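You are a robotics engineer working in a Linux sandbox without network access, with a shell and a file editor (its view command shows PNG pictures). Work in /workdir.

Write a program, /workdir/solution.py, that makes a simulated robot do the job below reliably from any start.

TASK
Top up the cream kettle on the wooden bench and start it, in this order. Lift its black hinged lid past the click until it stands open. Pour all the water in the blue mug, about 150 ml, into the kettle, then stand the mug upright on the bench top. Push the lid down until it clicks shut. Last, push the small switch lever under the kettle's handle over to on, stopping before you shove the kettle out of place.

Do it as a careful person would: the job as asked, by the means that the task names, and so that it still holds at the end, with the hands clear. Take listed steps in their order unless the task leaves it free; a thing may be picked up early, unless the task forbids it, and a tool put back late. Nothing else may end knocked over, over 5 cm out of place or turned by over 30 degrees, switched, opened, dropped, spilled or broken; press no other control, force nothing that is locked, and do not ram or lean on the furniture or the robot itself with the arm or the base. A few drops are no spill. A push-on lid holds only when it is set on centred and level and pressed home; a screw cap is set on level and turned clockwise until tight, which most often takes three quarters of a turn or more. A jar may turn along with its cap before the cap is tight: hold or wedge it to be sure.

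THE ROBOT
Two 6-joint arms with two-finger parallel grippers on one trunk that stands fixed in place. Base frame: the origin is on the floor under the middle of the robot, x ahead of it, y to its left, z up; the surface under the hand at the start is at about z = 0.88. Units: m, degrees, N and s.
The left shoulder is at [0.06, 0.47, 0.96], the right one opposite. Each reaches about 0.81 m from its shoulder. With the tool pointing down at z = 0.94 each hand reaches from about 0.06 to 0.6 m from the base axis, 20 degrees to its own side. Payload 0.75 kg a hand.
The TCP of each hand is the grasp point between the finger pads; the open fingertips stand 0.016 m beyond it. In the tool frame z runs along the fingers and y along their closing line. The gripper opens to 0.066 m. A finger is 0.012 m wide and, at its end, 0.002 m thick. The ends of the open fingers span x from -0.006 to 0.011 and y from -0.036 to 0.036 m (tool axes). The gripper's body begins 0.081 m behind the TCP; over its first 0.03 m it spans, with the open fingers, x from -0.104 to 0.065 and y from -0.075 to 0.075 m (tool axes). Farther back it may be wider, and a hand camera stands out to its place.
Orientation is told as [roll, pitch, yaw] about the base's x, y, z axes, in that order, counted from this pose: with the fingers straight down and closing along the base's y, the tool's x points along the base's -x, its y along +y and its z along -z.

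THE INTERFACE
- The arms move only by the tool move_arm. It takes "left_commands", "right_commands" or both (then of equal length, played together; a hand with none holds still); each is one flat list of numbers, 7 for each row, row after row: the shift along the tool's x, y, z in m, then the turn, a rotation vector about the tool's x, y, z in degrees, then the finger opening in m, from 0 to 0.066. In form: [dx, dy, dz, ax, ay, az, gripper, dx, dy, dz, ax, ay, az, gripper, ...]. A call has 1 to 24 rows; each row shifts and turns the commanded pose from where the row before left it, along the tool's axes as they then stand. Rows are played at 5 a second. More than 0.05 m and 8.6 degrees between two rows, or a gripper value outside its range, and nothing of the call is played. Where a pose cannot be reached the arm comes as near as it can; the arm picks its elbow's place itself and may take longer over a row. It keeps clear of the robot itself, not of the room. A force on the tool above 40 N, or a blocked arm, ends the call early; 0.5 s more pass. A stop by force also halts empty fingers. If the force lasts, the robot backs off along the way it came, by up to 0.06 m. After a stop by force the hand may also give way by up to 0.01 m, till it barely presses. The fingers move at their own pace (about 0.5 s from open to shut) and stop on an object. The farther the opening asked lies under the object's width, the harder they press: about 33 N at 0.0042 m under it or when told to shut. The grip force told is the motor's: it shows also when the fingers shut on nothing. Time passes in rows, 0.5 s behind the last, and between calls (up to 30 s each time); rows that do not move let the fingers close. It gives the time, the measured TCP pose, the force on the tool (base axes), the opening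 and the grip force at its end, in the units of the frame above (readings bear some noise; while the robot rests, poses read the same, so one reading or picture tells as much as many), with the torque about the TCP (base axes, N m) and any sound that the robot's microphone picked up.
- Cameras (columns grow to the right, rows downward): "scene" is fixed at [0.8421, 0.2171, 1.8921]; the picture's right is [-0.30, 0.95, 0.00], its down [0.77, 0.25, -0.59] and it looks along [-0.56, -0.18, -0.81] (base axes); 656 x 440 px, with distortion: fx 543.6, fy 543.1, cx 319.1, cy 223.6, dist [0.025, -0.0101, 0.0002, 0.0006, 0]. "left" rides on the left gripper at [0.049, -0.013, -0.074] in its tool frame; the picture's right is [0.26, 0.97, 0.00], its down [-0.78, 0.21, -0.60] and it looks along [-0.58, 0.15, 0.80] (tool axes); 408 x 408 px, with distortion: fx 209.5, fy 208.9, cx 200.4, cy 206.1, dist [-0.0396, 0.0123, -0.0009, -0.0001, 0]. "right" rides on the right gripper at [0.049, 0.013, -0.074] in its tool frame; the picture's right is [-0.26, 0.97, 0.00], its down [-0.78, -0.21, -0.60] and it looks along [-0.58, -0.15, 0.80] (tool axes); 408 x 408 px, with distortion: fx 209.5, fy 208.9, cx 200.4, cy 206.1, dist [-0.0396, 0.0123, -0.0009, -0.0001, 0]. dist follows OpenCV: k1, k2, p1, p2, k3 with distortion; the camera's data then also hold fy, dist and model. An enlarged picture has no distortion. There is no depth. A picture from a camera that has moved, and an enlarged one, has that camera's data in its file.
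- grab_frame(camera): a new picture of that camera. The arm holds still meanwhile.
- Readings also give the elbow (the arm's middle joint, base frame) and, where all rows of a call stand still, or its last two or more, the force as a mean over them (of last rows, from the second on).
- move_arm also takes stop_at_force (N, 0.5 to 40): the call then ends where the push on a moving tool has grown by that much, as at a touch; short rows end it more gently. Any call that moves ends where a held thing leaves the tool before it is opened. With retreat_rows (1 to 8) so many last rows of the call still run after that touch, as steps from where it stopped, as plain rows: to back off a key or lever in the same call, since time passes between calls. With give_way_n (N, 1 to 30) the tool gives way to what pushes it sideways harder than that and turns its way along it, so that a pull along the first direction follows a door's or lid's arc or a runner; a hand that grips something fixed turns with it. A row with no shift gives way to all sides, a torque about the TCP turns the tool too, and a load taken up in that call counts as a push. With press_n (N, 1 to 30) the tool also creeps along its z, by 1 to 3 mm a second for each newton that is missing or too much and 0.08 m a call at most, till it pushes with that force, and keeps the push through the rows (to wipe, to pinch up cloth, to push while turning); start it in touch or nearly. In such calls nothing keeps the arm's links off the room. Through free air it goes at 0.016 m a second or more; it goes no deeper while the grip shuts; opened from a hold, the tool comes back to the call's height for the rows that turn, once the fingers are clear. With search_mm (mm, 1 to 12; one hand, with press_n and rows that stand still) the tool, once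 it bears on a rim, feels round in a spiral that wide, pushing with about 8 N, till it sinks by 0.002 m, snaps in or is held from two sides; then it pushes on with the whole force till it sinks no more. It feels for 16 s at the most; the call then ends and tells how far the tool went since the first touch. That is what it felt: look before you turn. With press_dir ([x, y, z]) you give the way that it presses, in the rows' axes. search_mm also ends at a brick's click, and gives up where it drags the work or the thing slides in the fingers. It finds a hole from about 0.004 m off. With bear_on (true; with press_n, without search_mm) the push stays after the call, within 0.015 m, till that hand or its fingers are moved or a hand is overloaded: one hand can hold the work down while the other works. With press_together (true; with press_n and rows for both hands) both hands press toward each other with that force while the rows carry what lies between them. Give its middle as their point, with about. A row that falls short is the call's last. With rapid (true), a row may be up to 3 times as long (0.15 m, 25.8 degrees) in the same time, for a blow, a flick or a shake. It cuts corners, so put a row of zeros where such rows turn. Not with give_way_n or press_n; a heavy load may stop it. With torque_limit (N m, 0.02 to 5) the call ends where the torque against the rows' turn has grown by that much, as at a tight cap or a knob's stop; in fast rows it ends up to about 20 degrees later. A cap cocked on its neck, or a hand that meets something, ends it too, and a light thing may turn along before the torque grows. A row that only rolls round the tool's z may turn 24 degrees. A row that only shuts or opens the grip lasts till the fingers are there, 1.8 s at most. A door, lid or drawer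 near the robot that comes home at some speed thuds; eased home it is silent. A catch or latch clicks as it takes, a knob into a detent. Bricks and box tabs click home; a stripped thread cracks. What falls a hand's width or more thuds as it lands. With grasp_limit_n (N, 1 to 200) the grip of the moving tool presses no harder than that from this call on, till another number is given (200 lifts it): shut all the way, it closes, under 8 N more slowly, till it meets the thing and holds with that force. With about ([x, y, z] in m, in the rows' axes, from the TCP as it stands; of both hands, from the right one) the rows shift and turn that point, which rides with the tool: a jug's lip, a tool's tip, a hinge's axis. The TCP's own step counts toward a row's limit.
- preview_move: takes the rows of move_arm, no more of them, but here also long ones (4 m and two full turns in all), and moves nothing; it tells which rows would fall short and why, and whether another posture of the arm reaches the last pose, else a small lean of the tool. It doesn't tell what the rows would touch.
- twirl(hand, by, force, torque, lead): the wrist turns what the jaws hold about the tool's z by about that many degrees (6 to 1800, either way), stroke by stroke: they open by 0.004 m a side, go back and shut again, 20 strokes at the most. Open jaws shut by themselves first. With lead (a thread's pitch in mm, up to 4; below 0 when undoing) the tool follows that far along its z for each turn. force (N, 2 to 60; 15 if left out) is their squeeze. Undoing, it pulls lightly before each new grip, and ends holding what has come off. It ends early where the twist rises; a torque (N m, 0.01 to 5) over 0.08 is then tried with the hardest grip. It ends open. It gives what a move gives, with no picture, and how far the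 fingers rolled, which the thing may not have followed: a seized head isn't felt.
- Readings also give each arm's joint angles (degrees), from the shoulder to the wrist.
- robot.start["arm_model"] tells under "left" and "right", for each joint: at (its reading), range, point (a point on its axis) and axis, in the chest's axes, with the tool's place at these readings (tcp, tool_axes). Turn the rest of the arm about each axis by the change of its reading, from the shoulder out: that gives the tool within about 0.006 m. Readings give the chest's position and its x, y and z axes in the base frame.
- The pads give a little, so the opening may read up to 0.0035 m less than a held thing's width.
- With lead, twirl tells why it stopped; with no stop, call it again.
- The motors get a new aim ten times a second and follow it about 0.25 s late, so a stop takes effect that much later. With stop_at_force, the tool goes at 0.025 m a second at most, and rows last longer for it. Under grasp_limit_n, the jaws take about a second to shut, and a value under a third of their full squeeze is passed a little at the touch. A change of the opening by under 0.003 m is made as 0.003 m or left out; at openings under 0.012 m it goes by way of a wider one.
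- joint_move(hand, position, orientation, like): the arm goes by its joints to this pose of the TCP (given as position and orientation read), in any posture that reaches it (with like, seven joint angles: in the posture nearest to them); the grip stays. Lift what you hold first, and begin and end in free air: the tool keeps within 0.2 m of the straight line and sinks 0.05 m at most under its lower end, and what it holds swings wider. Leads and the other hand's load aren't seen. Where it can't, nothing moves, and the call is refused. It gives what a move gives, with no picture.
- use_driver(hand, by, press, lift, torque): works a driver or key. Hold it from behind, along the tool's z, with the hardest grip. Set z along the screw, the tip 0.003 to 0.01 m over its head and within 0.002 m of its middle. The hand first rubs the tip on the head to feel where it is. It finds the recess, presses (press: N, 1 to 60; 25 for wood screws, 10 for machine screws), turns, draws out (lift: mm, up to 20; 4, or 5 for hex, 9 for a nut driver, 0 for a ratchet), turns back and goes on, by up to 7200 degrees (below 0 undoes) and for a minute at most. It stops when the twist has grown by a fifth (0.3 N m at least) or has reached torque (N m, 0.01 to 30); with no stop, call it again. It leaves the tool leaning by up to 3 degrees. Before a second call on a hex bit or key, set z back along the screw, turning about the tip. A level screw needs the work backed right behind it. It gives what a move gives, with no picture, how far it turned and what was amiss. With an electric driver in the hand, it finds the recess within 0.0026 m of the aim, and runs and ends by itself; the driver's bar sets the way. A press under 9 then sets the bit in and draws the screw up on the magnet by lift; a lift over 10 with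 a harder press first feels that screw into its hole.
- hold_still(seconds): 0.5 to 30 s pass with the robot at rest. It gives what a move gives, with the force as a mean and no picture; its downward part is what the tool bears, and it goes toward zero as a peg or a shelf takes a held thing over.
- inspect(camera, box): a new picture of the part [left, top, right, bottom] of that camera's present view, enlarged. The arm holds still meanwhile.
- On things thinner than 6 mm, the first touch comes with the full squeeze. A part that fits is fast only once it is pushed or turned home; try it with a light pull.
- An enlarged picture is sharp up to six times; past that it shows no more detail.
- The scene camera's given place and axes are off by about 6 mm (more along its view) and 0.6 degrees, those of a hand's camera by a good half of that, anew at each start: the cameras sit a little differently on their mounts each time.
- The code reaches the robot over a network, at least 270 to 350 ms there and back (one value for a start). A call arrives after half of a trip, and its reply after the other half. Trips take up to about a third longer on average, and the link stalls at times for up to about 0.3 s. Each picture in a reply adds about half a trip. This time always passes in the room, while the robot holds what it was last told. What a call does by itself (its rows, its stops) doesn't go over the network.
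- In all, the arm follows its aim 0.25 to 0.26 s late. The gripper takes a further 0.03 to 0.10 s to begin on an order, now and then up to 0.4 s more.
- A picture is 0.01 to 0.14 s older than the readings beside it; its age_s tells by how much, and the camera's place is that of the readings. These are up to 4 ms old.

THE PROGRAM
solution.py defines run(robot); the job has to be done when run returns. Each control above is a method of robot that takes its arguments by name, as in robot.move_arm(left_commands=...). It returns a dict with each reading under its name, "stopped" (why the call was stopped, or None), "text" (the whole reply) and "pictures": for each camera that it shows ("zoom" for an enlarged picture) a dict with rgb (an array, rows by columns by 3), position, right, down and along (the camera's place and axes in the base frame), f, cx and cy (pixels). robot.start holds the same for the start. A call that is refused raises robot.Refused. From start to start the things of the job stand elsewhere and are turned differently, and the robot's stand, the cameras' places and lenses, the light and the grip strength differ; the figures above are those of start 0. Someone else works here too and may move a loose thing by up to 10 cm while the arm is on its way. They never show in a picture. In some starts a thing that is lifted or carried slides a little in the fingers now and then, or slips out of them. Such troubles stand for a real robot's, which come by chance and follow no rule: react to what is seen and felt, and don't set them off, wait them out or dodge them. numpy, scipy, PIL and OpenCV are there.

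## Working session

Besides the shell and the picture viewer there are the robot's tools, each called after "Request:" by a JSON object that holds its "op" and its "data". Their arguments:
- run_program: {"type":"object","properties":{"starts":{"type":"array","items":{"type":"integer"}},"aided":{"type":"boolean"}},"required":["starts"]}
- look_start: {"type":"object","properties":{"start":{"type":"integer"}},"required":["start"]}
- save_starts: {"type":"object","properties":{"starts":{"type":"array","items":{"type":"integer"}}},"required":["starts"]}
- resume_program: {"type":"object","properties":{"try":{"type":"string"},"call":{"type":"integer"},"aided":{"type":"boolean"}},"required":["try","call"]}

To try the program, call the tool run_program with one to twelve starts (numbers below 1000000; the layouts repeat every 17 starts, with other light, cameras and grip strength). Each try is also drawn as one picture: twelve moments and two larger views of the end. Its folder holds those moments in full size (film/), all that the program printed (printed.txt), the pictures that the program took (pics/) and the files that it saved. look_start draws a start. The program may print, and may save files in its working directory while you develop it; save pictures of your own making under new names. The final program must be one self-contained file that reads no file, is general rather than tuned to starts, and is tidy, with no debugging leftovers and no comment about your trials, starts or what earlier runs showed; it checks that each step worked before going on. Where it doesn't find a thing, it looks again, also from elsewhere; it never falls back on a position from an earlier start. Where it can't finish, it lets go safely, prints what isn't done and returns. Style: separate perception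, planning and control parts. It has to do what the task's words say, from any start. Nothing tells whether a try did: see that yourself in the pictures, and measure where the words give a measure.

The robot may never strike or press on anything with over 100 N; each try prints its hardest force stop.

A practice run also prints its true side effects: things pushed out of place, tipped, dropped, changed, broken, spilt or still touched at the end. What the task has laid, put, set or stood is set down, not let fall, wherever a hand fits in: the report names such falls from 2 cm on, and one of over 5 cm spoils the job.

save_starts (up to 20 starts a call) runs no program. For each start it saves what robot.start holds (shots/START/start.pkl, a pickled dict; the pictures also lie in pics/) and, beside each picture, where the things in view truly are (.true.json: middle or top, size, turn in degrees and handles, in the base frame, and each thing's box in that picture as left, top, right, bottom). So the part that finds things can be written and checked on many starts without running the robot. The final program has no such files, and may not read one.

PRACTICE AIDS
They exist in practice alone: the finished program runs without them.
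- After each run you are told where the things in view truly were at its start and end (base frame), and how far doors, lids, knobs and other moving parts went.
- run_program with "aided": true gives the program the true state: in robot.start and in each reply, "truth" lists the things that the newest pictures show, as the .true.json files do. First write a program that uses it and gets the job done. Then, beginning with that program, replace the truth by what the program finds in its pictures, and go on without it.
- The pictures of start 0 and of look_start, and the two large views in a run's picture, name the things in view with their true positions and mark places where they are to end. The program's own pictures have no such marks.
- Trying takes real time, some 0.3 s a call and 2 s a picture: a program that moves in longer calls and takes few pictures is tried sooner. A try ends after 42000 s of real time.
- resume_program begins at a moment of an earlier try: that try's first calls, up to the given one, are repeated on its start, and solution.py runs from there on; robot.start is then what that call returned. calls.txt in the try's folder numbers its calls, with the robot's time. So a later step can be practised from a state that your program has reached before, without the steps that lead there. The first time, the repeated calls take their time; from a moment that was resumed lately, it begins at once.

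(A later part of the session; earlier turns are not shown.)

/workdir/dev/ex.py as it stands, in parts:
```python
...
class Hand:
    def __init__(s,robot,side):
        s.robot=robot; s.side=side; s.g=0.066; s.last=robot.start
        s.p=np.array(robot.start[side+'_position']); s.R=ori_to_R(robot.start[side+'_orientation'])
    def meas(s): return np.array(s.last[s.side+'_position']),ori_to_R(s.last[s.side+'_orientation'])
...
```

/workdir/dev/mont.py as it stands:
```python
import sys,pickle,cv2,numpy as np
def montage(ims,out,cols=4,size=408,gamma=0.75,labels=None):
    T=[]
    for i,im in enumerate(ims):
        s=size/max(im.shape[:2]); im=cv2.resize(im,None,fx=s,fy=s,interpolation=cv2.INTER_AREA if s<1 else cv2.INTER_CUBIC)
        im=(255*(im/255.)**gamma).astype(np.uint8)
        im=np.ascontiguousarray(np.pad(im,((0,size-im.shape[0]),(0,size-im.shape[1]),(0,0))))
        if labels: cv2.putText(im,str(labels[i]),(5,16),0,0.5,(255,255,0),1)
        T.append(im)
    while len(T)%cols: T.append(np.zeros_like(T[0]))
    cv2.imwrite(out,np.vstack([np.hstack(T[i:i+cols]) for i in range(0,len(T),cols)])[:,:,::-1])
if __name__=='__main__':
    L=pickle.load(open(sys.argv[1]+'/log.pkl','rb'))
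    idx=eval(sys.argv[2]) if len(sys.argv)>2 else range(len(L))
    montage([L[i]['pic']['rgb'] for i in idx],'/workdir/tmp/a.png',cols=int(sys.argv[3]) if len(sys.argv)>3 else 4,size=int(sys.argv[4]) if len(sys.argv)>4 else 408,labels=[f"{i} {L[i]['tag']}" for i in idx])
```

Request:
{"op": "run_program", "data": {"starts": [8]}}

```text
start 8: the program ran to its end; ended at 31 s after 26 calls; force stops 0; side effects: none; picture: runs/005_start8/film.png
truly, at the start (base frame, m): kettle lid middle [0.391, 0.003, 1.095], turned to -0.0 degrees (shut 0.0, open 82.0); mug middle [0.411, -0.237, 0.927], turned 80.0 degrees; kettle middle [0.392, 0.031, 0.994], turned 90.0 degrees; merchandise bench top [0.615, -0.45, 0.88], turned -90.0 degrees; kettle switch middle [0.489, 0.055, 0.918], turned to -0.0 degrees (shut 0.0, open 14.0); badge blank middle [0.292, -0.58, 0.882], turned -90.0 degrees; badge press ram middle [0.565, -0.4, 1.027], slid to -0.0 (shut 0.0, open 0.078); badge blank middle [0.382, -0.58, 0.882], turned -90.0 degrees; heat press lid middle [0.579, 0.6, 1.217], turned to 55.0 degrees (shut -1.0, open 55.0); badge press lever middle [0.621, -0.4, 1.255], turned to -0.0 degrees (shut 0.0, open 60.0); badge blank middle [0.472, -0.58, 0.882], turned -90.0 degrees
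truly, at the end (base frame, m): kettle lid middle [0.391, 0.003, 1.095], turned to -0.0 degrees (shut 0.0, open 82.0); mug middle [0.411, -0.237, 0.927], turned 80.0 degrees; kettle middle [0.392, 0.031, 0.994], turned 90.0 degrees; merchandise bench top [0.615, -0.45, 0.88], turned -90.0 degrees; kettle switch middle [0.489, 0.055, 0.918], turned to -0.0 degrees (shut 0.0, open 14.0); kettle base middle [0.392, 0.0, 0.891], turned 90.0 degrees
truly, parts that move: kettle lid turns from 0 (shut) to 82 (open) degrees: -0 at the start, -0 to -0 on the way, -0 at the end; kettle switch turns from 0 (shut) to 14 (open) degrees: -0 at the start, -0 to -0 on the way, -0 at the end; badge press ram slides from 0 (shut) to 78 (open) mm: -0 at the start, -0 to -0 on the way, -0 at the end; heat press lid turns from -1 (shut) to 55 (open) degrees: 55 at the start, 55 to 55 on the way, 55 at the end; badge press lever turns from 0 (shut) to 60 (open) degrees: -0 at the start, -0 to -0 on the way, -0 at the end
 1.5 to [ 0.3  -0.5   1.15] err [-1.   1.2  0.5] [ 0.2 -0.6 -0.1] F [-11.4, 2.8, -9.1] q [ -5  -7   0  83  -2 125  -6] g 0.0659 0.1 
grip 2.8 to [ 0.3  -0.5   1.15] err [-0.9  0.7  0.6] [ 0.2 -0.3 -0.2] F [-9.6, 2.4, -9.4] q [ -6  -7   0  83  -2 125  -6] g 0.0659 0.2 
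grip 5.1 to [ 0.3  -0.5   1.15] err [-0.9  0.5  0.5] [ 0.3 -0.4 -0.2] F [-4.5, 2.6, -1.5] q [ -6  -7   0  83  -2 125  -6] g 0.04 0.1 
grip 7.0 to [ 0.3  -0.5   1.15] err [-0.8  0.4  0.5] [ 0.3 -0.4 -0.2] F [-3.6, 1.2, -1.3] q [ -6  -7   0  83  -2 125  -6] g 0.02 0.0 
grip 8.9 to [ 0.3  -0.5   1.15] err [-0.7  0.4  0.5] [ 0.3 -0.4 -0.2] F [-7.3, 1.3, -6.4] q [ -6  -7   0  83  -2 125  -6] g 0.0 17.9 
grip 12.1 to [ 0.3  -0.5   1.15] err [-0.6  0.3  0.7] [ 0.3 -0.4 -0.2] F [-3.7, 1.1, -2.9] q [ -6  -7   0  83  -2 125  -6] g 0.04 0.0 
 14.9 to [ 0.3  -0.3   1.25] err [ 2.5  1.3 -5.7] [-0.9  1.2 -0.4] F [7.3, 3.3, 8.2] q [ 33 -21   0  79   3  94  -6] g 0.04 0.0 
 17.3 to [ 0.27 -0.08  1.24] err [-1.5 -2.8 -0.7] [-0.4  0.   0.1] F [-0.7, -3.3, 1.4] q [ 75 -12   0  88 -37  56  42] g 0.04 0.1 
 19.5 to [0.25 0.3  1.22] err [-1.3  2.1 -0.1] [0.3 0.  0.4] F [-5.7, 5.7, -12.0] q [ 41 -19   0  78   0 111  -3] g 0.0659 0.0 
 21.9 to [0.22 0.14 1.25] err [-1.   3.8 -3.5] [ 1.1 -0.1  0.5] F [-4.8, 7.7, -10.2] q [ 54 -15   0  78  19  83 -27] g 0.0659 0.1 
 24.8 to [ 0.27 -0.08  1.24] err [-1.8  0.6 -3.7] [-0.8 -0.1  0.6] F [0.8, -12.7, -9.4] q [ 84   3   0  72 -57  84  68] g 0.04 0.1 
 30.3 to [ 0.27 -0.08  1.24] err [-2.   1.3 -2.5] [-0.5 -0.3  0. ] F [-0.8, -4.1, -0.2] q [ 84   3   0  72 -57  85 -22] g 0.04 0.0
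```

```bash
cd /workdir; python3 dev/mont.py runs/005_start8 "[0,1,2,3,4,5,7,8,9,10,11,13]" 4 440
```

```text
(no output)
```

View /workdir/tmp/a.png

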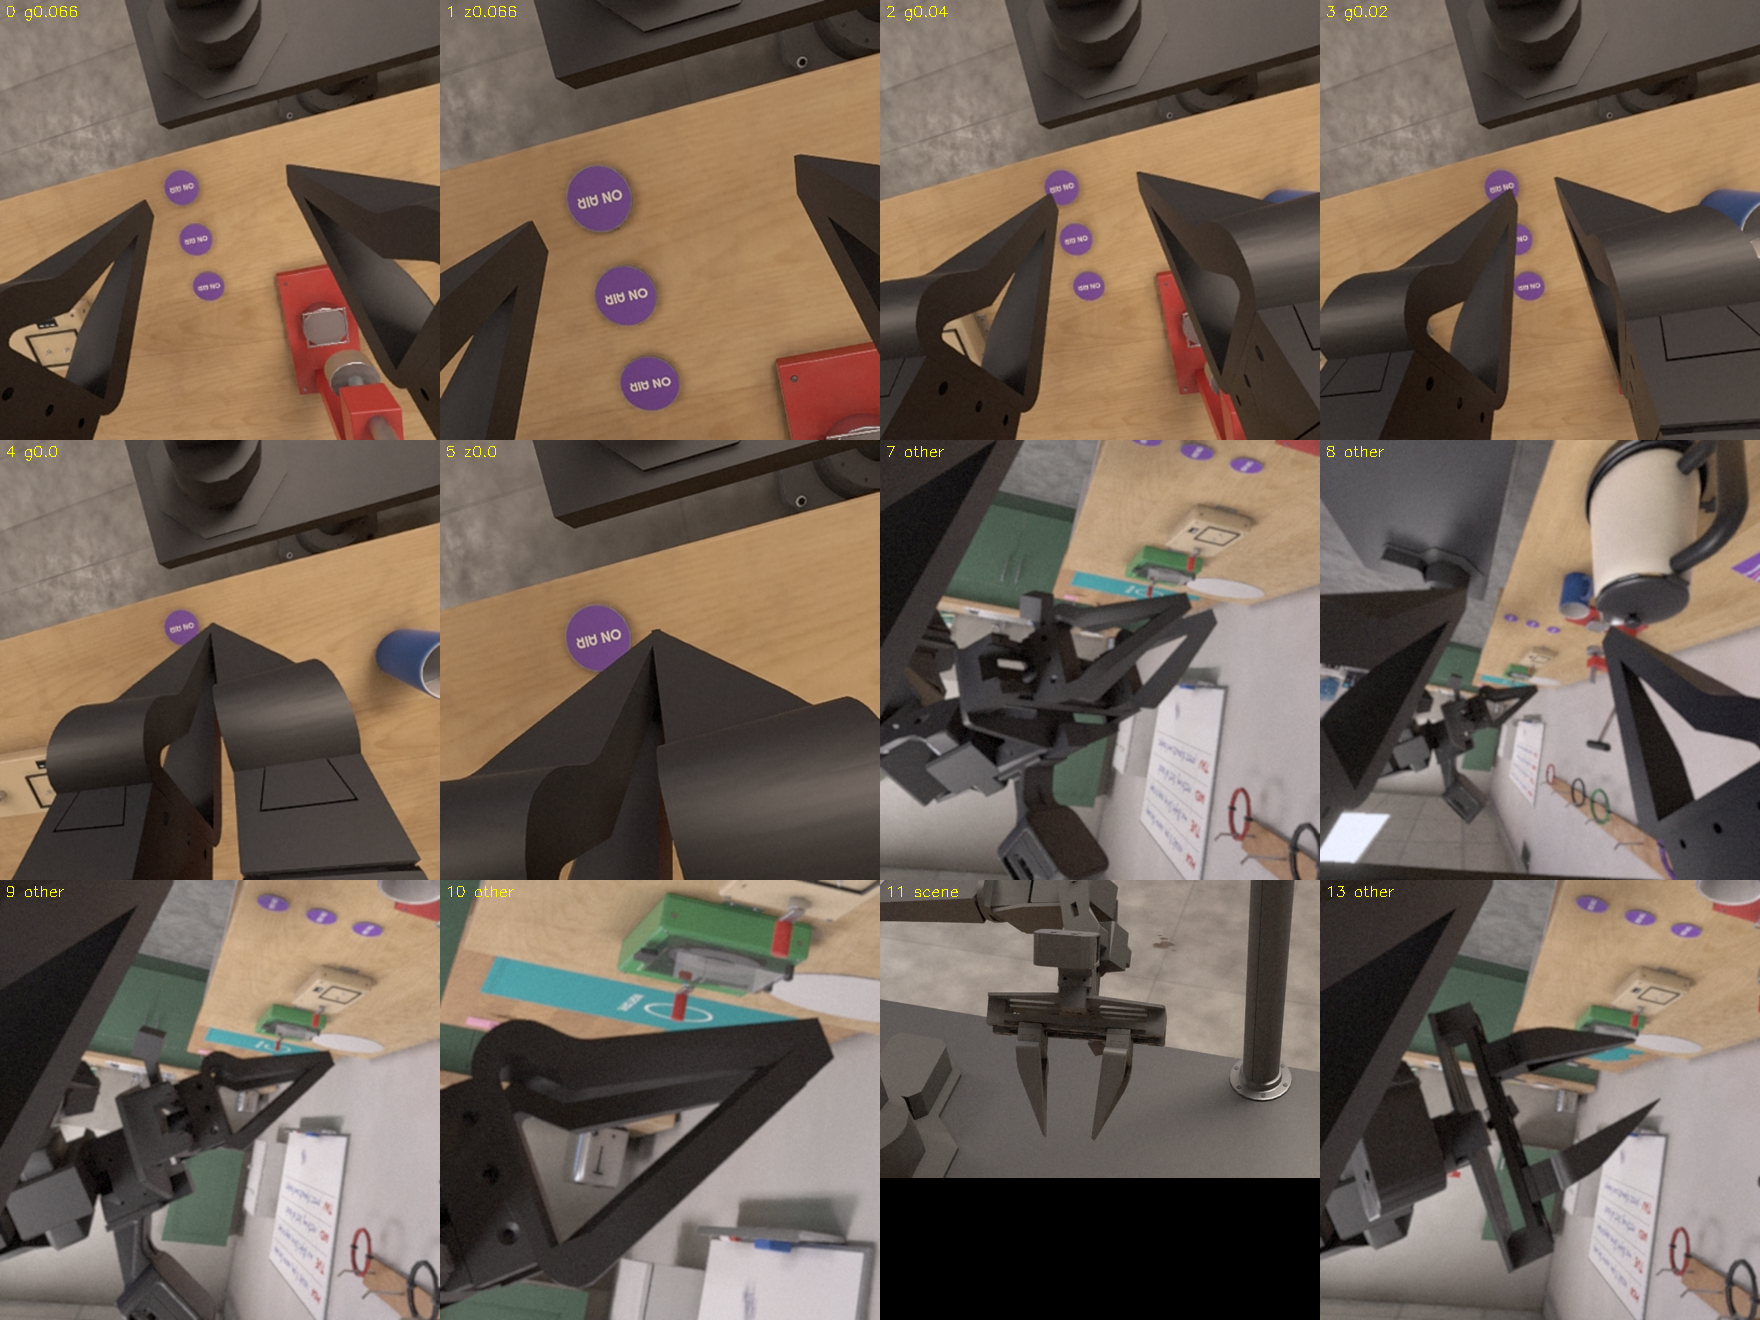

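```bash
cd /workdir/dev && cat > p1_geometry.py <<'EOF'
# ---------------------------------------------------------------------------
# Geometry helpers. A pose is a 4 x 4 matrix; angles are in degrees.
# ---------------------------------------------------------------------------

X, Y, Z = np.eye(3)
TOOL_DOWN = np.diag([-1.0, 1.0, -1.0])


def unit(v):
    v = np.asarray(v, float)
    return v / np.maximum(np.linalg.norm(v, axis=-1, keepdims=True), 1e-12)


def turn(axis, angle):
    return Rotation.from_rotvec(unit(axis) * np.radians(angle)).as_matrix()


def turn_vector(rotation):
    return Rotation.from_matrix(rotation).as_rotvec(degrees=True)


def turn_by(vector):
    return Rotation.from_rotvec(vector, degrees=True).as_matrix()


def pose(place=(0.0, 0.0, 0.0), rotation=np.eye(3)):
    matrix = np.eye(4)
    matrix[:3, :3], matrix[:3, 3] = rotation, place
    return matrix


def swing(pivot, rotation):
    """The rigid motion that turns everything about a point."""
    return pose(pivot - rotation @ pivot, rotation)


def carry(motion, points):
    return np.asarray(points) @ motion[:3, :3].T + motion[:3, 3]


def heading(angle):
    return np.array([np.cos(np.radians(angle)), np.sin(np.radians(angle)), 0.0])


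def azimuth(vector):
    return np.degrees(np.arctan2(vector[1], vector[0]))


def wrap(angle):
    return (angle + 180.0) % 360.0 - 180.0


def aim(bearing, dip, roll=0.0):
    """Tool axes with the fingers pointing along a bearing, so far below level."""
    return turn(Z, bearing) @ turn(Y, dip - 90.0) @ TOOL_DOWN @ turn(Z, roll)


def blend(first, second, share):
    step = turn_vector(second[:3, :3] @ first[:3, :3].T)
    return pose(first[:3, 3] + share * (second[:3, 3] - first[:3, 3]),
                turn_by(share * step) @ first[:3, :3])


def apart(first, second):
    """Distance and angle between two poses."""
    return (np.linalg.norm(second[:3, 3] - first[:3, 3]),
            np.linalg.norm(turn_vector(second[:3, :3] @ first[:3, :3].T)))


def standing(place, yaw):
    """Pose of a thing that stands upright on the bench."""
    return pose([place[0], place[1], BENCH_Z], turn(Z, yaw))
EOF
cat > p3_edges.py <<'EOF'
# ---------------------------------------------------------------------------
# Perception: outlines of shapes, and fitting them to pictures.
# ---------------------------------------------------------------------------

DARK, CREAM, BLUE = range(3)


class Outline(NamedTuple):
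    """Points on a thing's edges, the way out across each, and the colour inside."""
    points: np.ndarray
    outward: np.ndarray
    colour: np.ndarray

    def only(self, keep):
        return Outline(*(field[keep] for field in self))

    def moved(self, motion):
        return Outline(carry(motion, self.points), self.outward @ motion[:3, :3].T, self.colour)


def joined(*outlines):
    return Outline(*(np.concatenate(fields) for fields in zip(*outlines)))


class Surface:
    """Pairs of neighbouring surface points; the silhouette runs between those that face apart."""

    def __init__(self, grids, colour):
        ends = [np.concatenate(grid, axis=-1) for grid in grids]
        self.first = np.concatenate([part.reshape(-1, 6) for g in ends for part in (g[:-1], g[:, :-1])])
        self.second = np.concatenate([part.reshape(-1, 6) for g in ends for part in (g[1:], g[:, 1:])])
        self.colour = colour

    def silhouette(self, eye):
        a, b = (((eye - end[:, :3]) * end[:, 3:]).sum(1) for end in (self.first, self.second))
        cross = a * b < 0
        share = (a[cross] / (a[cross] - b[cross]))[:, None]
        found = self.first[cross] + share * (self.second[cross] - self.first[cross])
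        return Outline(found[:, :3], unit(found[:, 3:]), np.full(len(found), self.colour))


def turned_surface(profile, colour, around=72, step=0.006):
    """A solid of revolution from its (radius, height) corners, listed from the bottom up."""
    rows = []
    for start, end in zip(np.array(profile[:-1]), np.array(profile[1:])):
        along = unit(end - start)
        for share in np.linspace(0, 1, int(np.linalg.norm(end - start) / step) + 2):
            rows.append([*(start + share * (end - start)), along[1], -along[0]])
    radius, height, out, up = np.array(rows).T[:, :, None, None]
    ring = np.array([heading(a) for a in np.linspace(0, 360, around + 1)])
    return Surface([(radius * ring + height * Z, out * ring + up * Z)], colour)


def spaced(path, step):
    """Points at even steps along a line of corners."""
    path = np.array(path, float)
    length = np.r_[0, np.cumsum(np.linalg.norm(np.diff(path, axis=0), axis=1))]
    at = np.linspace(0, length[-1], int(length[-1] / step) + 2)
    return np.stack([np.interp(at, length, column) for column in path.T], axis=1)


def tube_surface(path, radius, colour, step=0.005):
    """A round bar along a path that lies in the x-z plane."""
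    line = spaced(path, step)
    side = np.cross(unit(np.gradient(line, axis=0)), Y)
    angle = np.linspace(0, 2 * np.pi, 13)[None, :, None]
    normals = np.cos(angle) * side[:, None] + np.sin(angle) * Y
    return Surface([(line[:, None] + radius * normals, normals)], colour)


def hull_surface(corners, colour, step=0.003):
    """The convex solid with these corners."""
    hull = ConvexHull(corners)
    grids = []
    for face, neighbours in enumerate(hull.neighbors):
        for other in neighbours[neighbours > face]:
            normals = hull.equations[[face, other], :3]
            if normals[0] @ normals[1] < 0.9999:
                edge = np.intersect1d(hull.simplices[face], hull.simplices[other])
                line = spaced(hull.points[edge], step)
                line = (line[:-1] + line[1:]) / 2
                grids.append((np.stack([line, line], 1), np.broadcast_to(normals, (len(line), 2, 3))))
    return Surface(grids, colour)


def box_corners(low, high):
    return np.array(list(itertools.product(*zip(low, high))))


def seam(radius, height, eye, outward, colour, around=72):
    """The near side of a ring on which a turned body changes colour."""
    ring = np.array([heading(a) for a in np.arange(0, 360, 360 / around)])
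    points = radius * ring + height * Z
    near = (unit((eye - points) * [1, 1, 0]) * ring).sum(1) > 0.15
    return Outline(points, np.tile(outward, (around, 1)), np.full(around, colour)).only(near)


def unhidden(outline, eye, profile, reach=0.26):
    """The part of an outline that a turned body with this profile does not hide."""
    steps = np.arange(0.004, reach, 0.004)[None, :, None]
    rays = outline.points[:, None] + steps * unit(eye - outline.points)[:, None]
    radius, height = np.array(profile).T
    body = np.interp(rays[..., 2], height, radius, left=0, right=0) - 0.0008
    return outline.only(~(np.hypot(rays[..., 0], rays[..., 1]) < body).any(1))


class View:
    """A picture, its lens and its camera's pose."""

    def __init__(self, picture):
        self.picture = picture
        self.camera = pose(picture["position"], Rotation.from_matrix(
            np.array([picture[axis] for axis in ("right", "down", "along")]).T).as_matrix())
        rgb = cv2.GaussianBlur(picture["rgb"].astype(np.float32), (0, 0), 0.9)
        total = rgb.sum(2) + 24.0
        self.light = np.log(total / np.percentile(total, 90))
        self.blue = (rgb[..., 2] - rgb[..., 0]) / total
        self.green = (rgb[..., 1] - rgb[..., 0]) / total
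        self.height, self.width = total.shape
        self.free = np.zeros(total.shape, np.float32)
        self.free[3:-3, 3:-3] = 1.0

    @property
    def eye(self):
        return self.camera[:3, 3]

    def pixels(self, points):
        local = (np.asarray(points) - self.eye) @ self.camera[:3, :3]
        depth = np.maximum(local[..., 2], 0.005)
        x, y = np.clip(local[..., 0] / depth, -2, 2), np.clip(local[..., 1] / depth, -2, 2)
        k1, k2, p1, p2, _ = self.picture.get("dist", np.zeros(5))
        r2 = x * x + y * y
        scale = 1 + k1 * r2 + k2 * r2 * r2
        u = x * scale + 2 * p1 * x * y + p2 * (r2 + 2 * x * x)
        v = y * scale + p1 * (r2 + 2 * y * y) + 2 * p2 * x * y
        focal = self.picture["f"]
        return np.stack([focal * u + self.picture["cx"],
                         self.picture.get("fy", focal) * v + self.picture["cy"]], axis=-1)

    def pixels_per_metre(self, point):
        return self.picture["f"] / np.linalg.norm(point - self.eye)

    @staticmethod
    def sample(layer, pixels):
        flat = pixels.reshape(-1, 2)
        values = map_coordinates(layer, [flat[:, 1], flat[:, 0]], order=1, mode="nearest")
        return values.reshape(pixels.shape[:-1])

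    def cover(self, corners, margin):
        """Leave out of all fits what a convex solid hides."""
        hidden = np.zeros(self.free.shape, np.uint8)
        cv2.fillConvexPoly(hidden, cv2.convexHull(np.round(self.pixels(corners)).astype(np.int32)), 1)
        self.free[cv2.dilate(hidden, np.ones((2 * margin + 1,) * 2, np.uint8)) > 0] = 0.0

    def trace(self, outline):
        """Each outline point's pixel, and the direction across the edge there."""
        ray = unit(outline.points - self.eye)
        outward = outline.outward - ray * (outline.outward * ray).sum(1, keepdims=True)
        here = self.pixels(outline.points)
        along = unit(self.pixels(outline.points + 2e-4 * np.cross(ray, unit(outward))) - here)
        return here, along[:, ::-1] * [1, -1]

    def contrast(self, pixels, across, colour, gap=1.3):
        """From 0 to 1: how much the picture looks like the expected edge at these pixels."""
        inner, outer = pixels - gap * across, pixels + gap * across
        light_in, blue_in = self.sample(self.light, inner), self.sample(self.blue, inner)
        lighter = self.sample(self.light, outer) - light_in
        bluer = self.sample(self.blue, outer) - blue_in
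        dark = lighter / 0.5 * np.clip((-0.15 - light_in) / 0.4, 0, 1)
        cream = np.hypot(lighter / 0.4, bluer / 0.07) * np.clip((light_in + 1.1) / 0.4, 0, 1) - 0.1
        blue = -bluer / 0.16 * np.clip((blue_in + 0.12) / 0.08, 0, 1)
        strength = np.maximum(np.choose(colour, [dark, cream, blue]), 0)
        return strength / (0.6 + strength) * self.sample(self.free, pixels)

    def match(self, outline, slack=1.5):
        """Mean contrast along the part of an outline that is in view."""
        here, across = self.trace(outline)
        offsets = np.linspace(-slack, slack, 3)[None, :, None]
        found = self.contrast(here[:, None] + offsets * across[:, None], across[:, None],
                              outline.colour[:, None]).max(1)
        return found.sum() / (self.sample(self.free, here).sum() + 5.0)


class Fit(NamedTuple):
    pose: np.ndarray
    support: float
    count: int


def seen_outline(view, shape, at):
    return shape(carry(np.linalg.inv(at), view.eye)).moved(at)


def nearest_edges(view, outline, reach):
    """Offset in pixels to the likeliest edge across each outline point, and its contrast."""
    here, across = view.trace(outline)
    offsets = np.arange(-reach - 1.0, reach + 1.01, 0.5)
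    profile = view.contrast(here[:, None] + offsets[None, :, None] * across[:, None],
                            across[:, None], outline.colour[:, None])
    before, middle, after = profile[:, :-2], profile[:, 1:-1], profile[:, 2:]
    peaks = np.where((middle >= before) & (middle > after), middle, 0.0)
    best = (peaks * np.exp(-0.5 * (offsets[1:-1] / reach) ** 2)).argmax(1)
    rows = np.arange(len(best))
    low, top, high = before[rows, best], middle[rows, best], after[rows, best]
    fine = np.clip(0.25 * (high - low) / np.maximum(2 * top - low - high, 1e-6), -0.25, 0.25)
    return here, across, offsets[best + 1] + fine, peaks[rows, best] * view.sample(view.free, here)


def refine(view, shape, start, expected, pivot, spread, reaches=(9, 6, 4, 3, 2, 2)):
    """Move a shape onto the picture's edges; spread says how far from expected it may well be."""
    spread = np.array(spread, float)

    def motion(steps):
        return pose(steps[3:] * spread[3:]) @ swing(pivot, turn_by(steps[:3] * spread[:3]))

    offset = start @ np.linalg.inv(expected)
    steps = np.r_[turn_vector(offset[:3, :3]), carry(offset, pivot) - pivot] / spread
    for reach in reaches:
        at = motion(steps) @ expected
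        outline = seen_outline(view, shape, at)
        here, across, gap, strength = nearest_edges(view, outline, reach)
        points = carry(np.linalg.inv(motion(steps)), outline.points)
        slope = np.stack([((view.pixels(carry(motion(steps + 0.01 * one), points)) - here) * across).sum(1)
                          for one in np.eye(6)], axis=1) / 0.01
        change = np.zeros(6)
        for scale in (reach, reach / 2, reach / 3, reach / 3):
            weight = 0.25 * strength ** 2 / (1 + ((gap - slope @ change) / scale) ** 2) ** 2
            change = np.linalg.solve(slope.T @ (weight[:, None] * slope) + np.eye(6),
                                     slope.T @ (weight * gap) - steps)
        steps = steps + change
    at = motion(steps) @ expected
    here, _, gap, strength = nearest_edges(view, seen_outline(view, shape, at), 2)
    agree = int(((strength > 0.2) & (np.abs(gap) < 1.5)).sum())
    return Fit(at, agree / max(view.sample(view.free, here).sum(), 1.0), agree)


def shifted_guesses(view, shape, expected, radius, count):
    """Poses at which the shape, slid across the picture by up to radius pixels, matches best."""
    outline = seen_outline(view, shape, expected)
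    outline = outline.only(slice(None, None, max(1, len(outline.points) // 160)))
    here, across = view.trace(outline)
    steps = np.arange(-radius, radius + 1, 3.0)
    shifts = np.stack(np.meshgrid(steps, steps), axis=-1)
    score = view.contrast(here + shifts[:, :, None], across, outline.colour, gap=3.0).sum(2)
    peaks = np.argwhere(score == maximum_filter(score, size=5))
    middle = outline.points.mean(0)
    sideways = np.linalg.svd((middle - view.eye)[None])[2][1:]
    slope = (view.pixels(middle + 1e-3 * sideways) - view.pixels(middle)) / 1e-3
    guesses = []
    for row, column in sorted(peaks, key=lambda peak: -score[tuple(peak)])[:count]:
        target = middle + np.linalg.solve(slope.T, shifts[row, column]) @ sideways
        bend = np.cross(unit(middle - view.eye), unit(target - view.eye))
        guesses.append(swing(view.eye, turn_by(np.degrees(bend))) @ expected)
    return guesses


def fit_shape(view, shape, expected, pivot, spread, radius):
    """The best of several fits that begin round the expected pose."""
    starts = [expected] + shifted_guesses(view, shape, expected, radius, 3)
    return max((refine(view, shape, start, expected, pivot, spread) for start in starts),
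               key=lambda fit: fit.count)
EOF
cat > p0_head.py <<'EOF'
import itertools
from typing import NamedTuple

import cv2
import numpy as np
from scipy.ndimage import map_coordinates, maximum_filter
from scipy.spatial import ConvexHull
from scipy.spatial.transform import Rotation

BENCH_Z = 0.88
EOF
cat > base.py <<'EOF'
import pickle,json,sys,os,time
for f in ['p0_head','p1_geometry','p3_edges']: exec(open(f'/workdir/dev/{f}.py').read())
from mont import montage
np.set_printoptions(suppress=True,precision=4,linewidth=160)
def draw(view,outline,s=1.5,im=None,reach=2):
    if im is None: im=cv2.resize(view.picture['rgb'],None,fx=s,fy=s,interpolation=cv2.INTER_CUBIC)
    here,across,gap,st=nearest_edges(view,outline,reach)
    fr=view.sample(view.free,here)
    for p,g,t,f in zip(here,gap,st,fr):
        c=(0,255,0) if t>0.2 and abs(g)<1.5 else ((255,0,0) if f>0.5 else (0,0,255))
        cv2.circle(im,tuple(np.round(((p+0.5)*s-0.5)*8).astype(int).tolist()),8,c,-1,cv2.LINE_AA,3)
    return im
def ray(view,uv):
    p=view.picture; K=np.array([[p['f'],0,p['cx']],[0,p.get('fy',p['f']),p['cy']],[0,0,1]])
    xy=cv2.undistortPoints(np.array(uv,float).reshape(-1,1,2),K,np.array(p.get('dist',np.zeros(5)))).reshape(-1,2)
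    return np.c_[xy,np.ones(len(xy))]@view.camera[:3,:3].T
def rectify(view,frame,xr,yr,res):
    """picture resampled on the x-y plane of frame"""
    xs=np.arange(xr[0],xr[1],res); ys=np.arange(yr[1],yr[0],-res)
    P=np.stack([*np.meshgrid(xs,ys),np.zeros((len(ys),len(xs)))],-1)
    uv=view.pixels(carry(frame,P)).astype(np.float32)
    im=cv2.remap(view.picture['rgb'],uv[...,0],uv[...,1],cv2.INTER_CUBIC)
    im=(255*(im/255.)**0.6).astype(np.uint8)
    for x in np.arange(np.ceil(xr[0]*100),xr[1]*100):
        c=int(round((x/100-xr[0])/res)); im[::4,c:c+1]=(0,255,255); cv2.putText(im,str(int(x)),(c+2,12),0,0.4,(255,0,0),1)
    for y in np.arange(np.ceil(yr[0]*100),yr[1]*100):
        r=int(round((yr[1]-y/100)/res)); im[r:r+1,::4]=(0,255,255); cv2.putText(im,str(int(y)),(2,r-2),0,0.4,(255,0,0),1)
    return im
def read_pose(r,side): return pose(r[side+'_position'],Rotation.from_euler('xyz',r[side+'_orientation'],degrees=True).as_matrix()@TOOL_DOWN)
EOF
cat > fing0.py <<'EOF'
from base import *
ims=[]
for side in ['right','left']:
  for sgn in (-1,1):
    acc=[]
    for i in range(17):
        d=pickle.load(open(f'../shots/{i}/start.pkl','rb'))
        v=View(d['pictures'][side]); T=read_pose(d,side)
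        if sgn==1: print(side,i,(np.linalg.inv(T)@v.camera)[:3,3],(np.linalg.inv(T)@v.camera)[:3,2],d['pictures'][side]['f'])
        fr=T@pose([0,sgn*0.033,0],np.array([X,Z,-Y]).T)
        acc.append(rectify(v,fr,(-0.04,0.05),(-0.07,0.03),0.0002))
    ims.append(np.median(acc,0).astype(np.uint8))
cv2.imwrite('../tmp/a.png',np.hstack(ims)[:,:,::-1])
EOF
python3 fing0.py | head -8
```

```text
right 0 [ 0.0492  0.0126 -0.0742] [-0.5772 -0.1512  0.8025] 209.5
right 1 [ 0.0482  0.0126 -0.0741] [-0.5767 -0.1518  0.8027] 209.5
right 2 [ 0.0486  0.0134 -0.0745] [-0.5769 -0.1527  0.8024] 209.5
right 3 [ 0.0483  0.0138 -0.0742] [-0.5778 -0.1552  0.8013] 209.5
right 4 [ 0.049   0.0124 -0.0741] [-0.577  -0.1529  0.8023] 209.5
right 5 [ 0.0491  0.0136 -0.0742] [-0.5766 -0.1534  0.8025] 209.5
right 6 [ 0.0489  0.0131 -0.0741] [-0.5775 -0.1517  0.8022] 209.5
right 7 [ 0.0493  0.0121 -0.0743] [-0.5774 -0.1519  0.8022] 209.5
```

View /workdir/tmp/a.png

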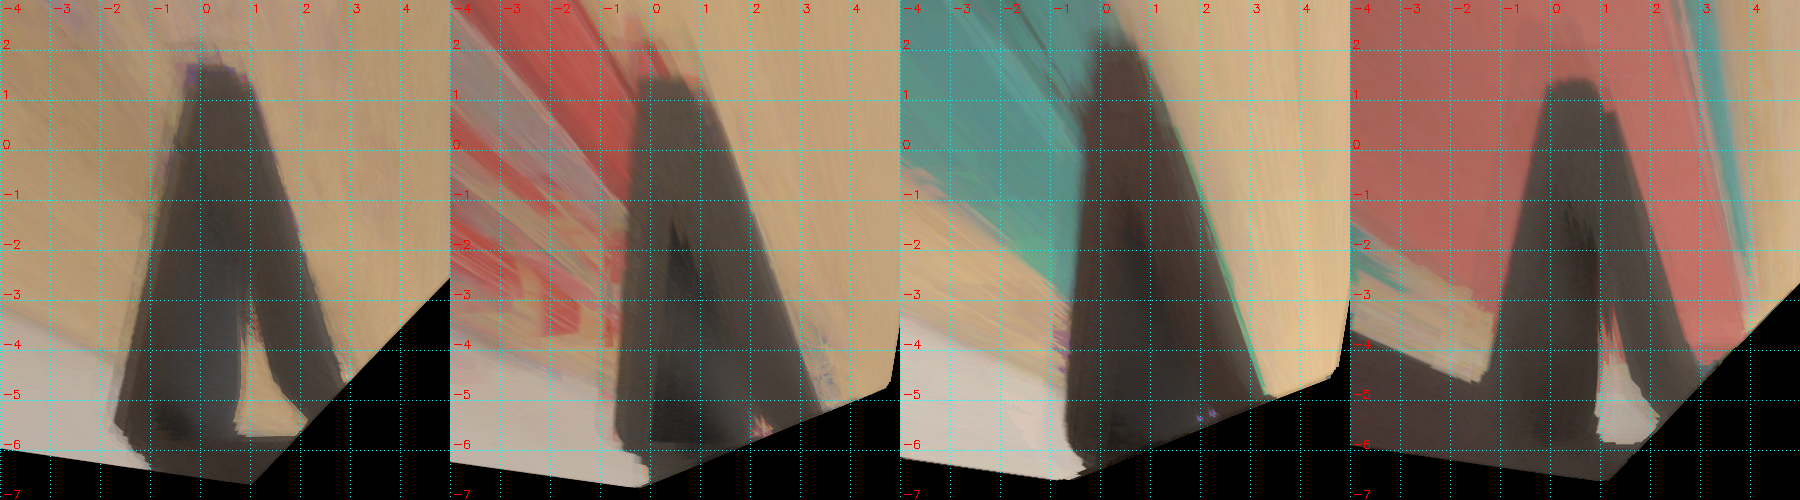

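```bash
cd /workdir/dev && cat > fing1.py <<'EOF'
from base import *
from scipy.optimize import least_squares
D=[pickle.load(open(f'../shots/{i}/start.pkl','rb')) for i in range(17)]
MOUNT={}
for side in ['right','left']:
    Ms=[np.linalg.inv(read_pose(d,side))@View(d['pictures'][side]).camera for d in D]
    R=Rotation.from_matrix([m[:3,:3] for m in Ms]).mean(); p=np.mean([m[:3,3] for m in Ms],0)
    MOUNT[side]=pose(p,R.as_matrix()); print(side,p,R.as_matrix().T)
def verts(a):
    x0,x1,t0,xb0,xb1,yb0,yb1,tb=a
    return np.array([[x0,0,.016],[x1,0,.016],[x0,t0,.016],[x1,t0,.016],[xb0,yb0,-.045],[xb1,yb1,-.045],[xb0,tb,-.045],[xb1,tb,-.045]])
def fingers(a,g): 
    v=verts(a)+[0,g/2,0]; return [v,v*[1,-1,1]]
EDGES=[(0,1),(0,4),(3,7),(1,3)]
def lines(a,g):
    P=[];O=[]
    for v in fingers(a,g):
        c=v.mean(0)
        for (i,j),n in zip(EDGES,[5,20,20,1]):
            t=(np.arange(n)+0.5)/n
            if n==20: t=t*0.75
            p=v[i]+t[:,None]*(v[j]-v[i]); P.append(p); O.append(np.tile(v[j]-v[i],(n,1)))
    return np.concatenate(P),np.concatenate(O)
def outl(a,g,eye):
    P,Tn=lines(a,g); n=unit(np.cross(Tn,P-eye))
    c=np.repeat([v.mean(0) for v in fingers(a,g)],len(P)//2,0)
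    n*=np.sign(((P-c)*n).sum(1))[:,None]
    return Outline(P,n,np.full(len(P),DARK))
obs=[]
for i,d in enumerate(D):
    for side in ['right','left']:
        v=View(d['pictures'][side]); v.camera=MOUNT[side]; obs.append((v,0.066,(i,side)))
L=pickle.load(open('../runs/005_start8/log.pkl','rb'))
for k,g in [(0,.066),(1,.066),(2,.04)]:
    v=View(L[k]['pic']); v.camera=MOUNT['right']; obs.append((v,g,(8,'right')))
keys=sorted({o[2] for o in obs})
a=np.array([-0.002,0.009,0.002,-0.02,0.022,0.004,0.004,0.02])
offs={k:np.zeros(6) for k in keys}
sp=np.array([.3,.3,.3,.003,.003,.003])
def mot(o): return pose(o[3:])@swing(np.array([0.049,0,-.074]),turn_by(o[:3]))
for it,reach in enumerate([14,10,8,6,4,3,2,2]):
    tg=[]
    for v,g,k in obs:
        o=outl(a,g,v.eye).moved(mot(offs[k])); here,across,gap,st=nearest_edges(v,o,reach)
        tg.append((here+across*gap[:,None],across,st))
    def res(x):
        a=x[:8]; r=[]
        for (v,g,k),(t,ac,st) in zip(obs,tg):
            j=keys.index(k); P,_=lines(a,g)
            r.append(((v.pixels(carry(mot(x[8+6*j:14+6*j]*sp),P))-t)*ac).sum(1)*st)
        return np.r_[np.concatenate(r),x[8:]*1.0,(a[2]-0.002)/0.001,(a[5]-a[6])/0.001]
    x0=np.r_[a,np.concatenate([offs[k]/sp for k in keys])]
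    n=len(res(x0)); S=np.zeros((n,len(x0)),bool); S[:,:8]=True; m=len(tg[0][2])
    for q,(v,g,k) in enumerate(obs): j=keys.index(k); S[q*m:(q+1)*m,8+6*j:14+6*j]=True
    S[len(obs)*m:len(obs)*m+len(x0)-8,8:]=np.eye(len(x0)-8,dtype=bool)
    s=least_squares(res,x0,jac_sparsity=S,loss='soft_l1',f_scale=0.5,x_scale=np.r_[[0.002]*8,np.ones(len(x0)-8)],max_nfev=15)
    a=s.x[:8]
    for j,k in enumerate(keys): offs[k]=s.x[8+6*j:14+6*j]*sp
    print(a,np.sqrt(np.mean(s.fun[:len(obs)*m]**2)))
for side in ['right','left']:
    O=np.array([offs[(i,side)] for i in range(17)]); print(side,O.mean(0),O.std(0))
ims=[draw(v,outl(a,g,v.eye).moved(mot(offs[k]))) for v,g,k in obs[:5]+obs[-3:]]
montage(ims,'../tmp/a.png',4,450)
EOF
python3 fing1.py
```

```text
right [ 0.0487  0.013  -0.0742] [[-0.2559  0.9667 -0.0001]
 [-0.7756 -0.2054 -0.5969]
 [-0.5771 -0.1527  0.8023]]
left [ 0.0485 -0.0124 -0.0734] [[ 0.2563  0.9666  0.0002]
 [-0.7757  0.2057 -0.5966]
 [-0.5767  0.1528  0.8025]]
[-0.0008  0.0085  0.0028 -0.0223  0.0217  0.0058  0.0058  0.0255] 1.096944598306412
[-0.0005  0.0091  0.002  -0.022   0.0218  0.0059  0.0059  0.0271] 0.7416164442617345
[-0.0004  0.0092  0.0018 -0.0219  0.0217  0.0058  0.0058  0.0274] 0.5870785882093958
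[-0.0004  0.0092  0.0018 -0.0219  0.0217  0.0059  0.0059  0.0276] 0.4418569742035686
[-0.0004  0.0092  0.0018 -0.022   0.0216  0.0059  0.0059  0.0279] 0.29060750441460137
[-0.0005  0.0091  0.0018 -0.022   0.0216  0.0059  0.0059  0.0279] 0.22579227935766255
[-0.0005  0.0091  0.0018 -0.022   0.0216  0.0058  0.0058  0.0279] 0.16058058004834916
[-0.0004  0.0091  0.0019 -0.0219  0.0216  0.0058  0.0058  0.0279] 0.15151159572880923
right [ 0.0068 -0.0015 -0.099  -0.0009  0.0003  0.    ] [0.1152 0.1074 0.1835 0.0022 0.0015 0.0024]
left [-0.0281 -0.0125  0.08    0.0005  0.0004 -0.0003] [0.1016 0.0937 0.1409 0.0019 0.0021 0.0031]
```

View /workdir/tmp/a.png

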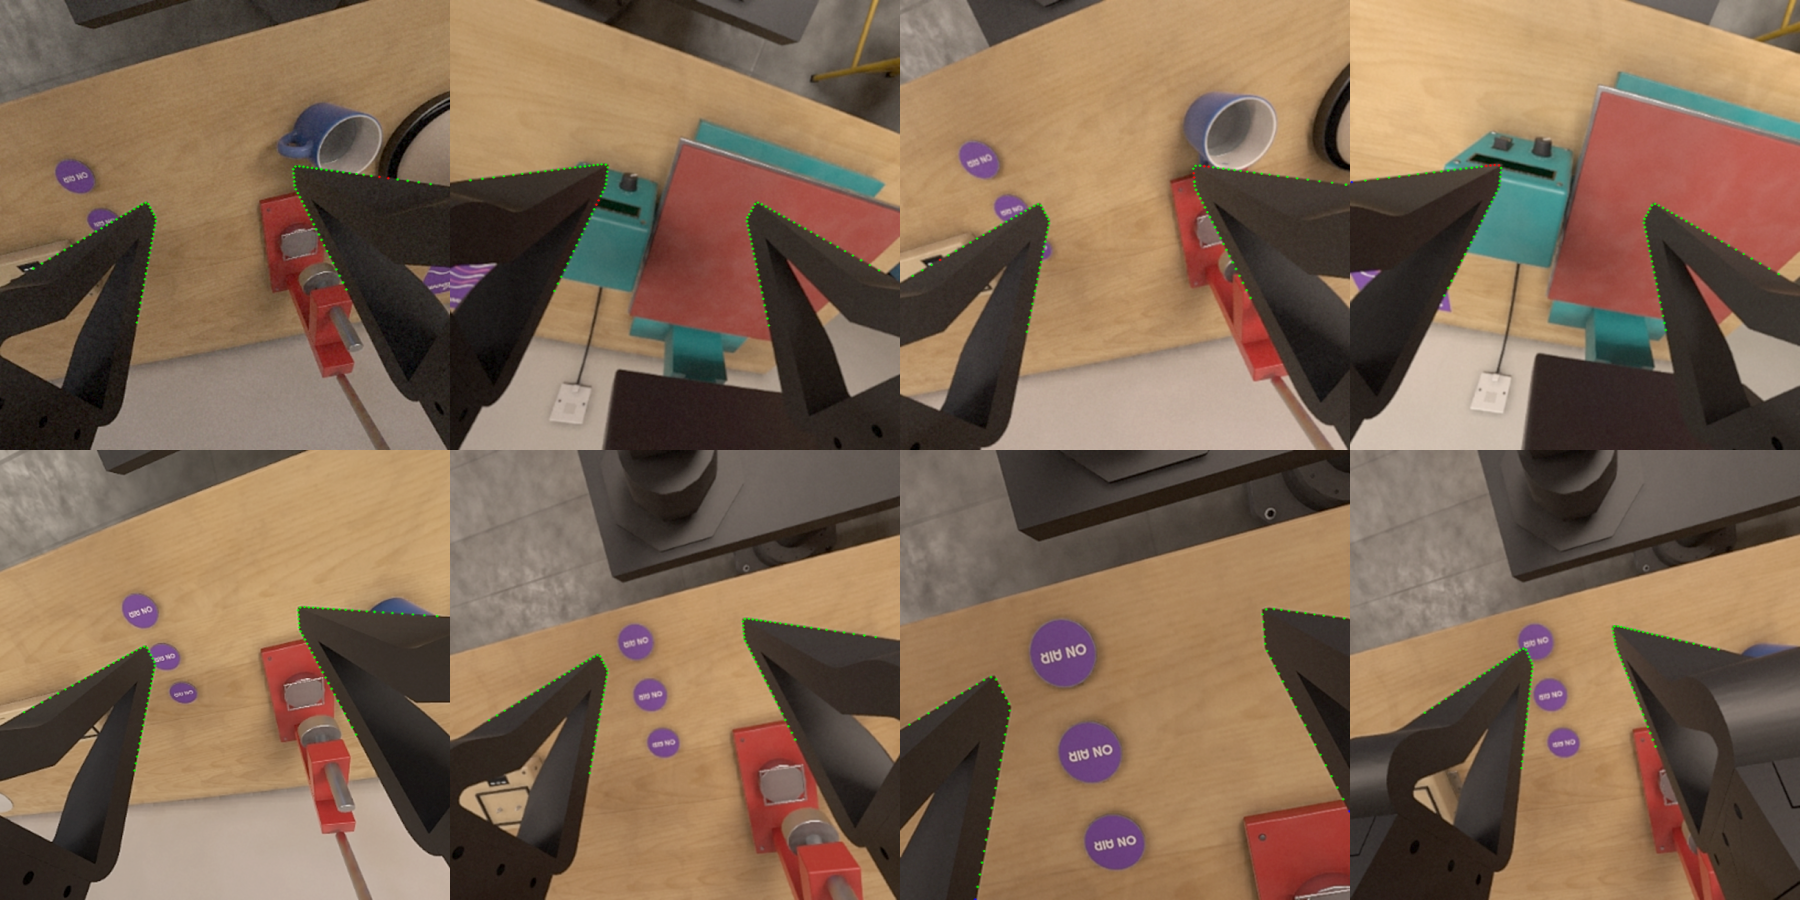

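```bash
cd /workdir/dev && cat > kfit.py <<'EOF'
from base import *
from scipy.optimize import least_squares
FINGER=np.array([[-0.0004,0,.016],[0.0091,0,.016],[-0.0004,.0019,.016],[0.0091,.0019,.016],[-0.0219,.0058,-.045],[0.0216,.0058,-.045],[-0.0219,.0279,-.045],[0.0216,.0279,-.045]])
ROOT=np.array([[-0.029,.0078,-.066],[0.032,.0078,-.055],[-0.029,.033,-.066],[0.032,.033,-.055],[0.029,.008,-.066],[0.029,.033,-.066]])
def cover_fingers(v,T,g):
    for s in (1,-1): v.cover(carry(T,(np.r_[FINGER,ROOT]+[0,g/2,0])*[1,s,1]),int(3*v.picture['f']/209)+3)
P0=dict(rb=.089,hb=.022,r0=.076,z0=.034,r1=.060,z1=.209,rl=.060,zl=.215,hl=.007,chord=-.038,kx=-.013,kr=.011,kz0=.233,kz1=.243,ks=.005,
        hr=.0105,hx=.130,hx2=.125,hz0=.075,hz1=.19,hc=.02,sx0=.104,sx1=.128,sw=.011,sz0=.034,sz1=.042)
def make(p):
    p=type('P',(),p)
    prof=[(p.rb,0),(p.rb,p.hb),(p.r0,p.hb+1e-4),(p.r0,p.z0),(p.r1,p.z1),(p.rl,p.zl),(0,p.zl+p.hl)]
    base=turned_surface([(p.rb-.002,0),(p.rb,0),(p.rb,p.hb),(p.rb-.002,p.hb)],DARK)
    body=turned_surface([(p.r0,p.z0+.003),(p.r1+.002*0,p.z1)],CREAM)
    t=np.radians(np.array([-30,0,20,40,60,75,85]))
    lid=turned_surface(list(zip(p.rl*np.cos(t),p.zl+p.hl*np.sin(t)*np.where(t<0,0.4,1))),DARK,step=1)
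    knob=turned_surface([(p.ks,p.zl+p.hl+.002),(p.ks,p.kz0-.002),(p.kr-.002,p.kz0),(p.kr,p.kz0+.003),(p.kr,p.kz1-.003),(p.kr-.003,p.kz1),(0.001,p.kz1+.0005)],DARK,around=24)
    a=np.radians(np.linspace(0,90,6))
    path=[(p.r0-.004,0,p.hz0)]+[(p.hx-p.hc+p.hc*np.sin(x),0,p.hz0+p.hc-p.hc*np.cos(x)) for x in a]+[(p.hx2-p.hc+p.hc*np.cos(x),0,p.hz1-p.hc+p.hc*np.sin(x)) for x in a]+[(p.r1+.002,0,p.hz1)]
    handle=tube_surface(path,p.hr,DARK)
    sw=hull_surface(box_corners((p.sx0,-p.sw,p.sz0),(p.sx1,p.sw,p.sz1)),DARK)
    S=pose(rotation=turn(Z,-60)); KN=pose([p.kx,0,0])
    def shape(eye):
        l=lid.silhouette(eye); l=l.only(l.points[:,0]>p.chord)
        b=body.silhouette(eye); b=b.only((b.points[:,0]>-0.03)|(b.points[:,2]<0.17))
        top=seam(p.r1,p.z1,eye,Z,CREAM); top=top.only(top.points[:,0]>-0.025)
        o=joined(base.silhouette(eye),b,seam(p.r0,p.z0,eye,Z,DARK),top,l,knob.silhouette(eye-KN[:3,3]).moved(KN),handle.silhouette(eye),sw.silhouette(carry(np.linalg.inv(S),eye)).moved(S))
        return unhidden(o,eye,prof)
    return shape
def views(run,idx,K):
    L=pickle.load(open(f'../runs/{run}/log.pkl','rb')); out=[]
    for i in idx:
        e=L[i]; v=View(e['pic'])
        if e['side']!='scene':
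            T=pose(*e['pose']); cover_fingers(v,T,e['g']); out.append((v,K,T[:3,3],[4,4,4,.012,.012,.012]))
        else: out.append((v,K,K[:3,3],[.6,.6,2,.015,.015,.015]))
    return out
if __name__=='__main__':
    V=views('004_start0',[0,1,3,4,5,6,7,8,9,10,15,18],standing([0.45,-0.108],90))
    shape=make(P0); ims=[]; F=[]
    for v,K,piv,sp in V:
        t=time.time(); f=fit_shape(v,shape,K,piv,sp,45); F.append(f.pose)
        D=K@np.linalg.inv(f.pose); print(f.support,f.count,turn_vector(D[:3,:3]),carry(D,piv)-piv,time.time()-t)
        ims.append(draw(v,seen_outline(v,shape,f.pose)))
    montage(ims,'../tmp/a.png',4,480)
    pickle.dump(F,open('../tmp/F.pkl','wb'))
EOF
python3 kfit.py
```

```text
0.4259321 166 [0.1921 0.22   1.2518] [-0.0032  0.0058 -0.0099] 0.18293166160583496
0.43373495 36 [-0.0188 -0.0001  0.8424] [ 0.0003  0.0046 -0.0043] 0.19171571731567383
0.63501483 214 [2.8091 3.112  4.3517] [-0.0054 -0.0079  0.0046] 0.1500711441040039
0.53182626 157 [2.74   3.2277 4.4817] [-0.0023 -0.0075  0.0031] 0.15560102462768555
0.63509744 182 [1.5449 2.9974 3.3031] [-0.0025 -0.0137 -0.0033] 0.18042564392089844
0.5149202 72 [ 0.4742  1.8166 -0.5464] [-0.0123 -0.0045 -0.0083] 0.1916186809539795
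0.652151 177 [1.9636 3.6728 2.2073] [-0.0031 -0.0114  0.0033] 0.16305947303771973
0.4340462 48 [ 2.0038  4.0433 -0.1917] [-0.006  -0.0062  0.004 ] 0.17867183685302734
0.57270306 138 [2.5122 0.9689 1.1257] [-0.002   0.0112  0.0104] 0.16364479064941406
0.57434654 83 [4.4387 0.7849 0.9411] [-0.0041  0.002   0.0072] 0.16846179962158203
0.6712249 103 [-1.0562  1.02    0.8343] [-0.0033  0.0017  0.0032] 0.16770553588867188
0.4398945 23 [-0.4044  0.7679  0.6066] [0.0011 0.001  0.0009] 0.1716470718383789
```

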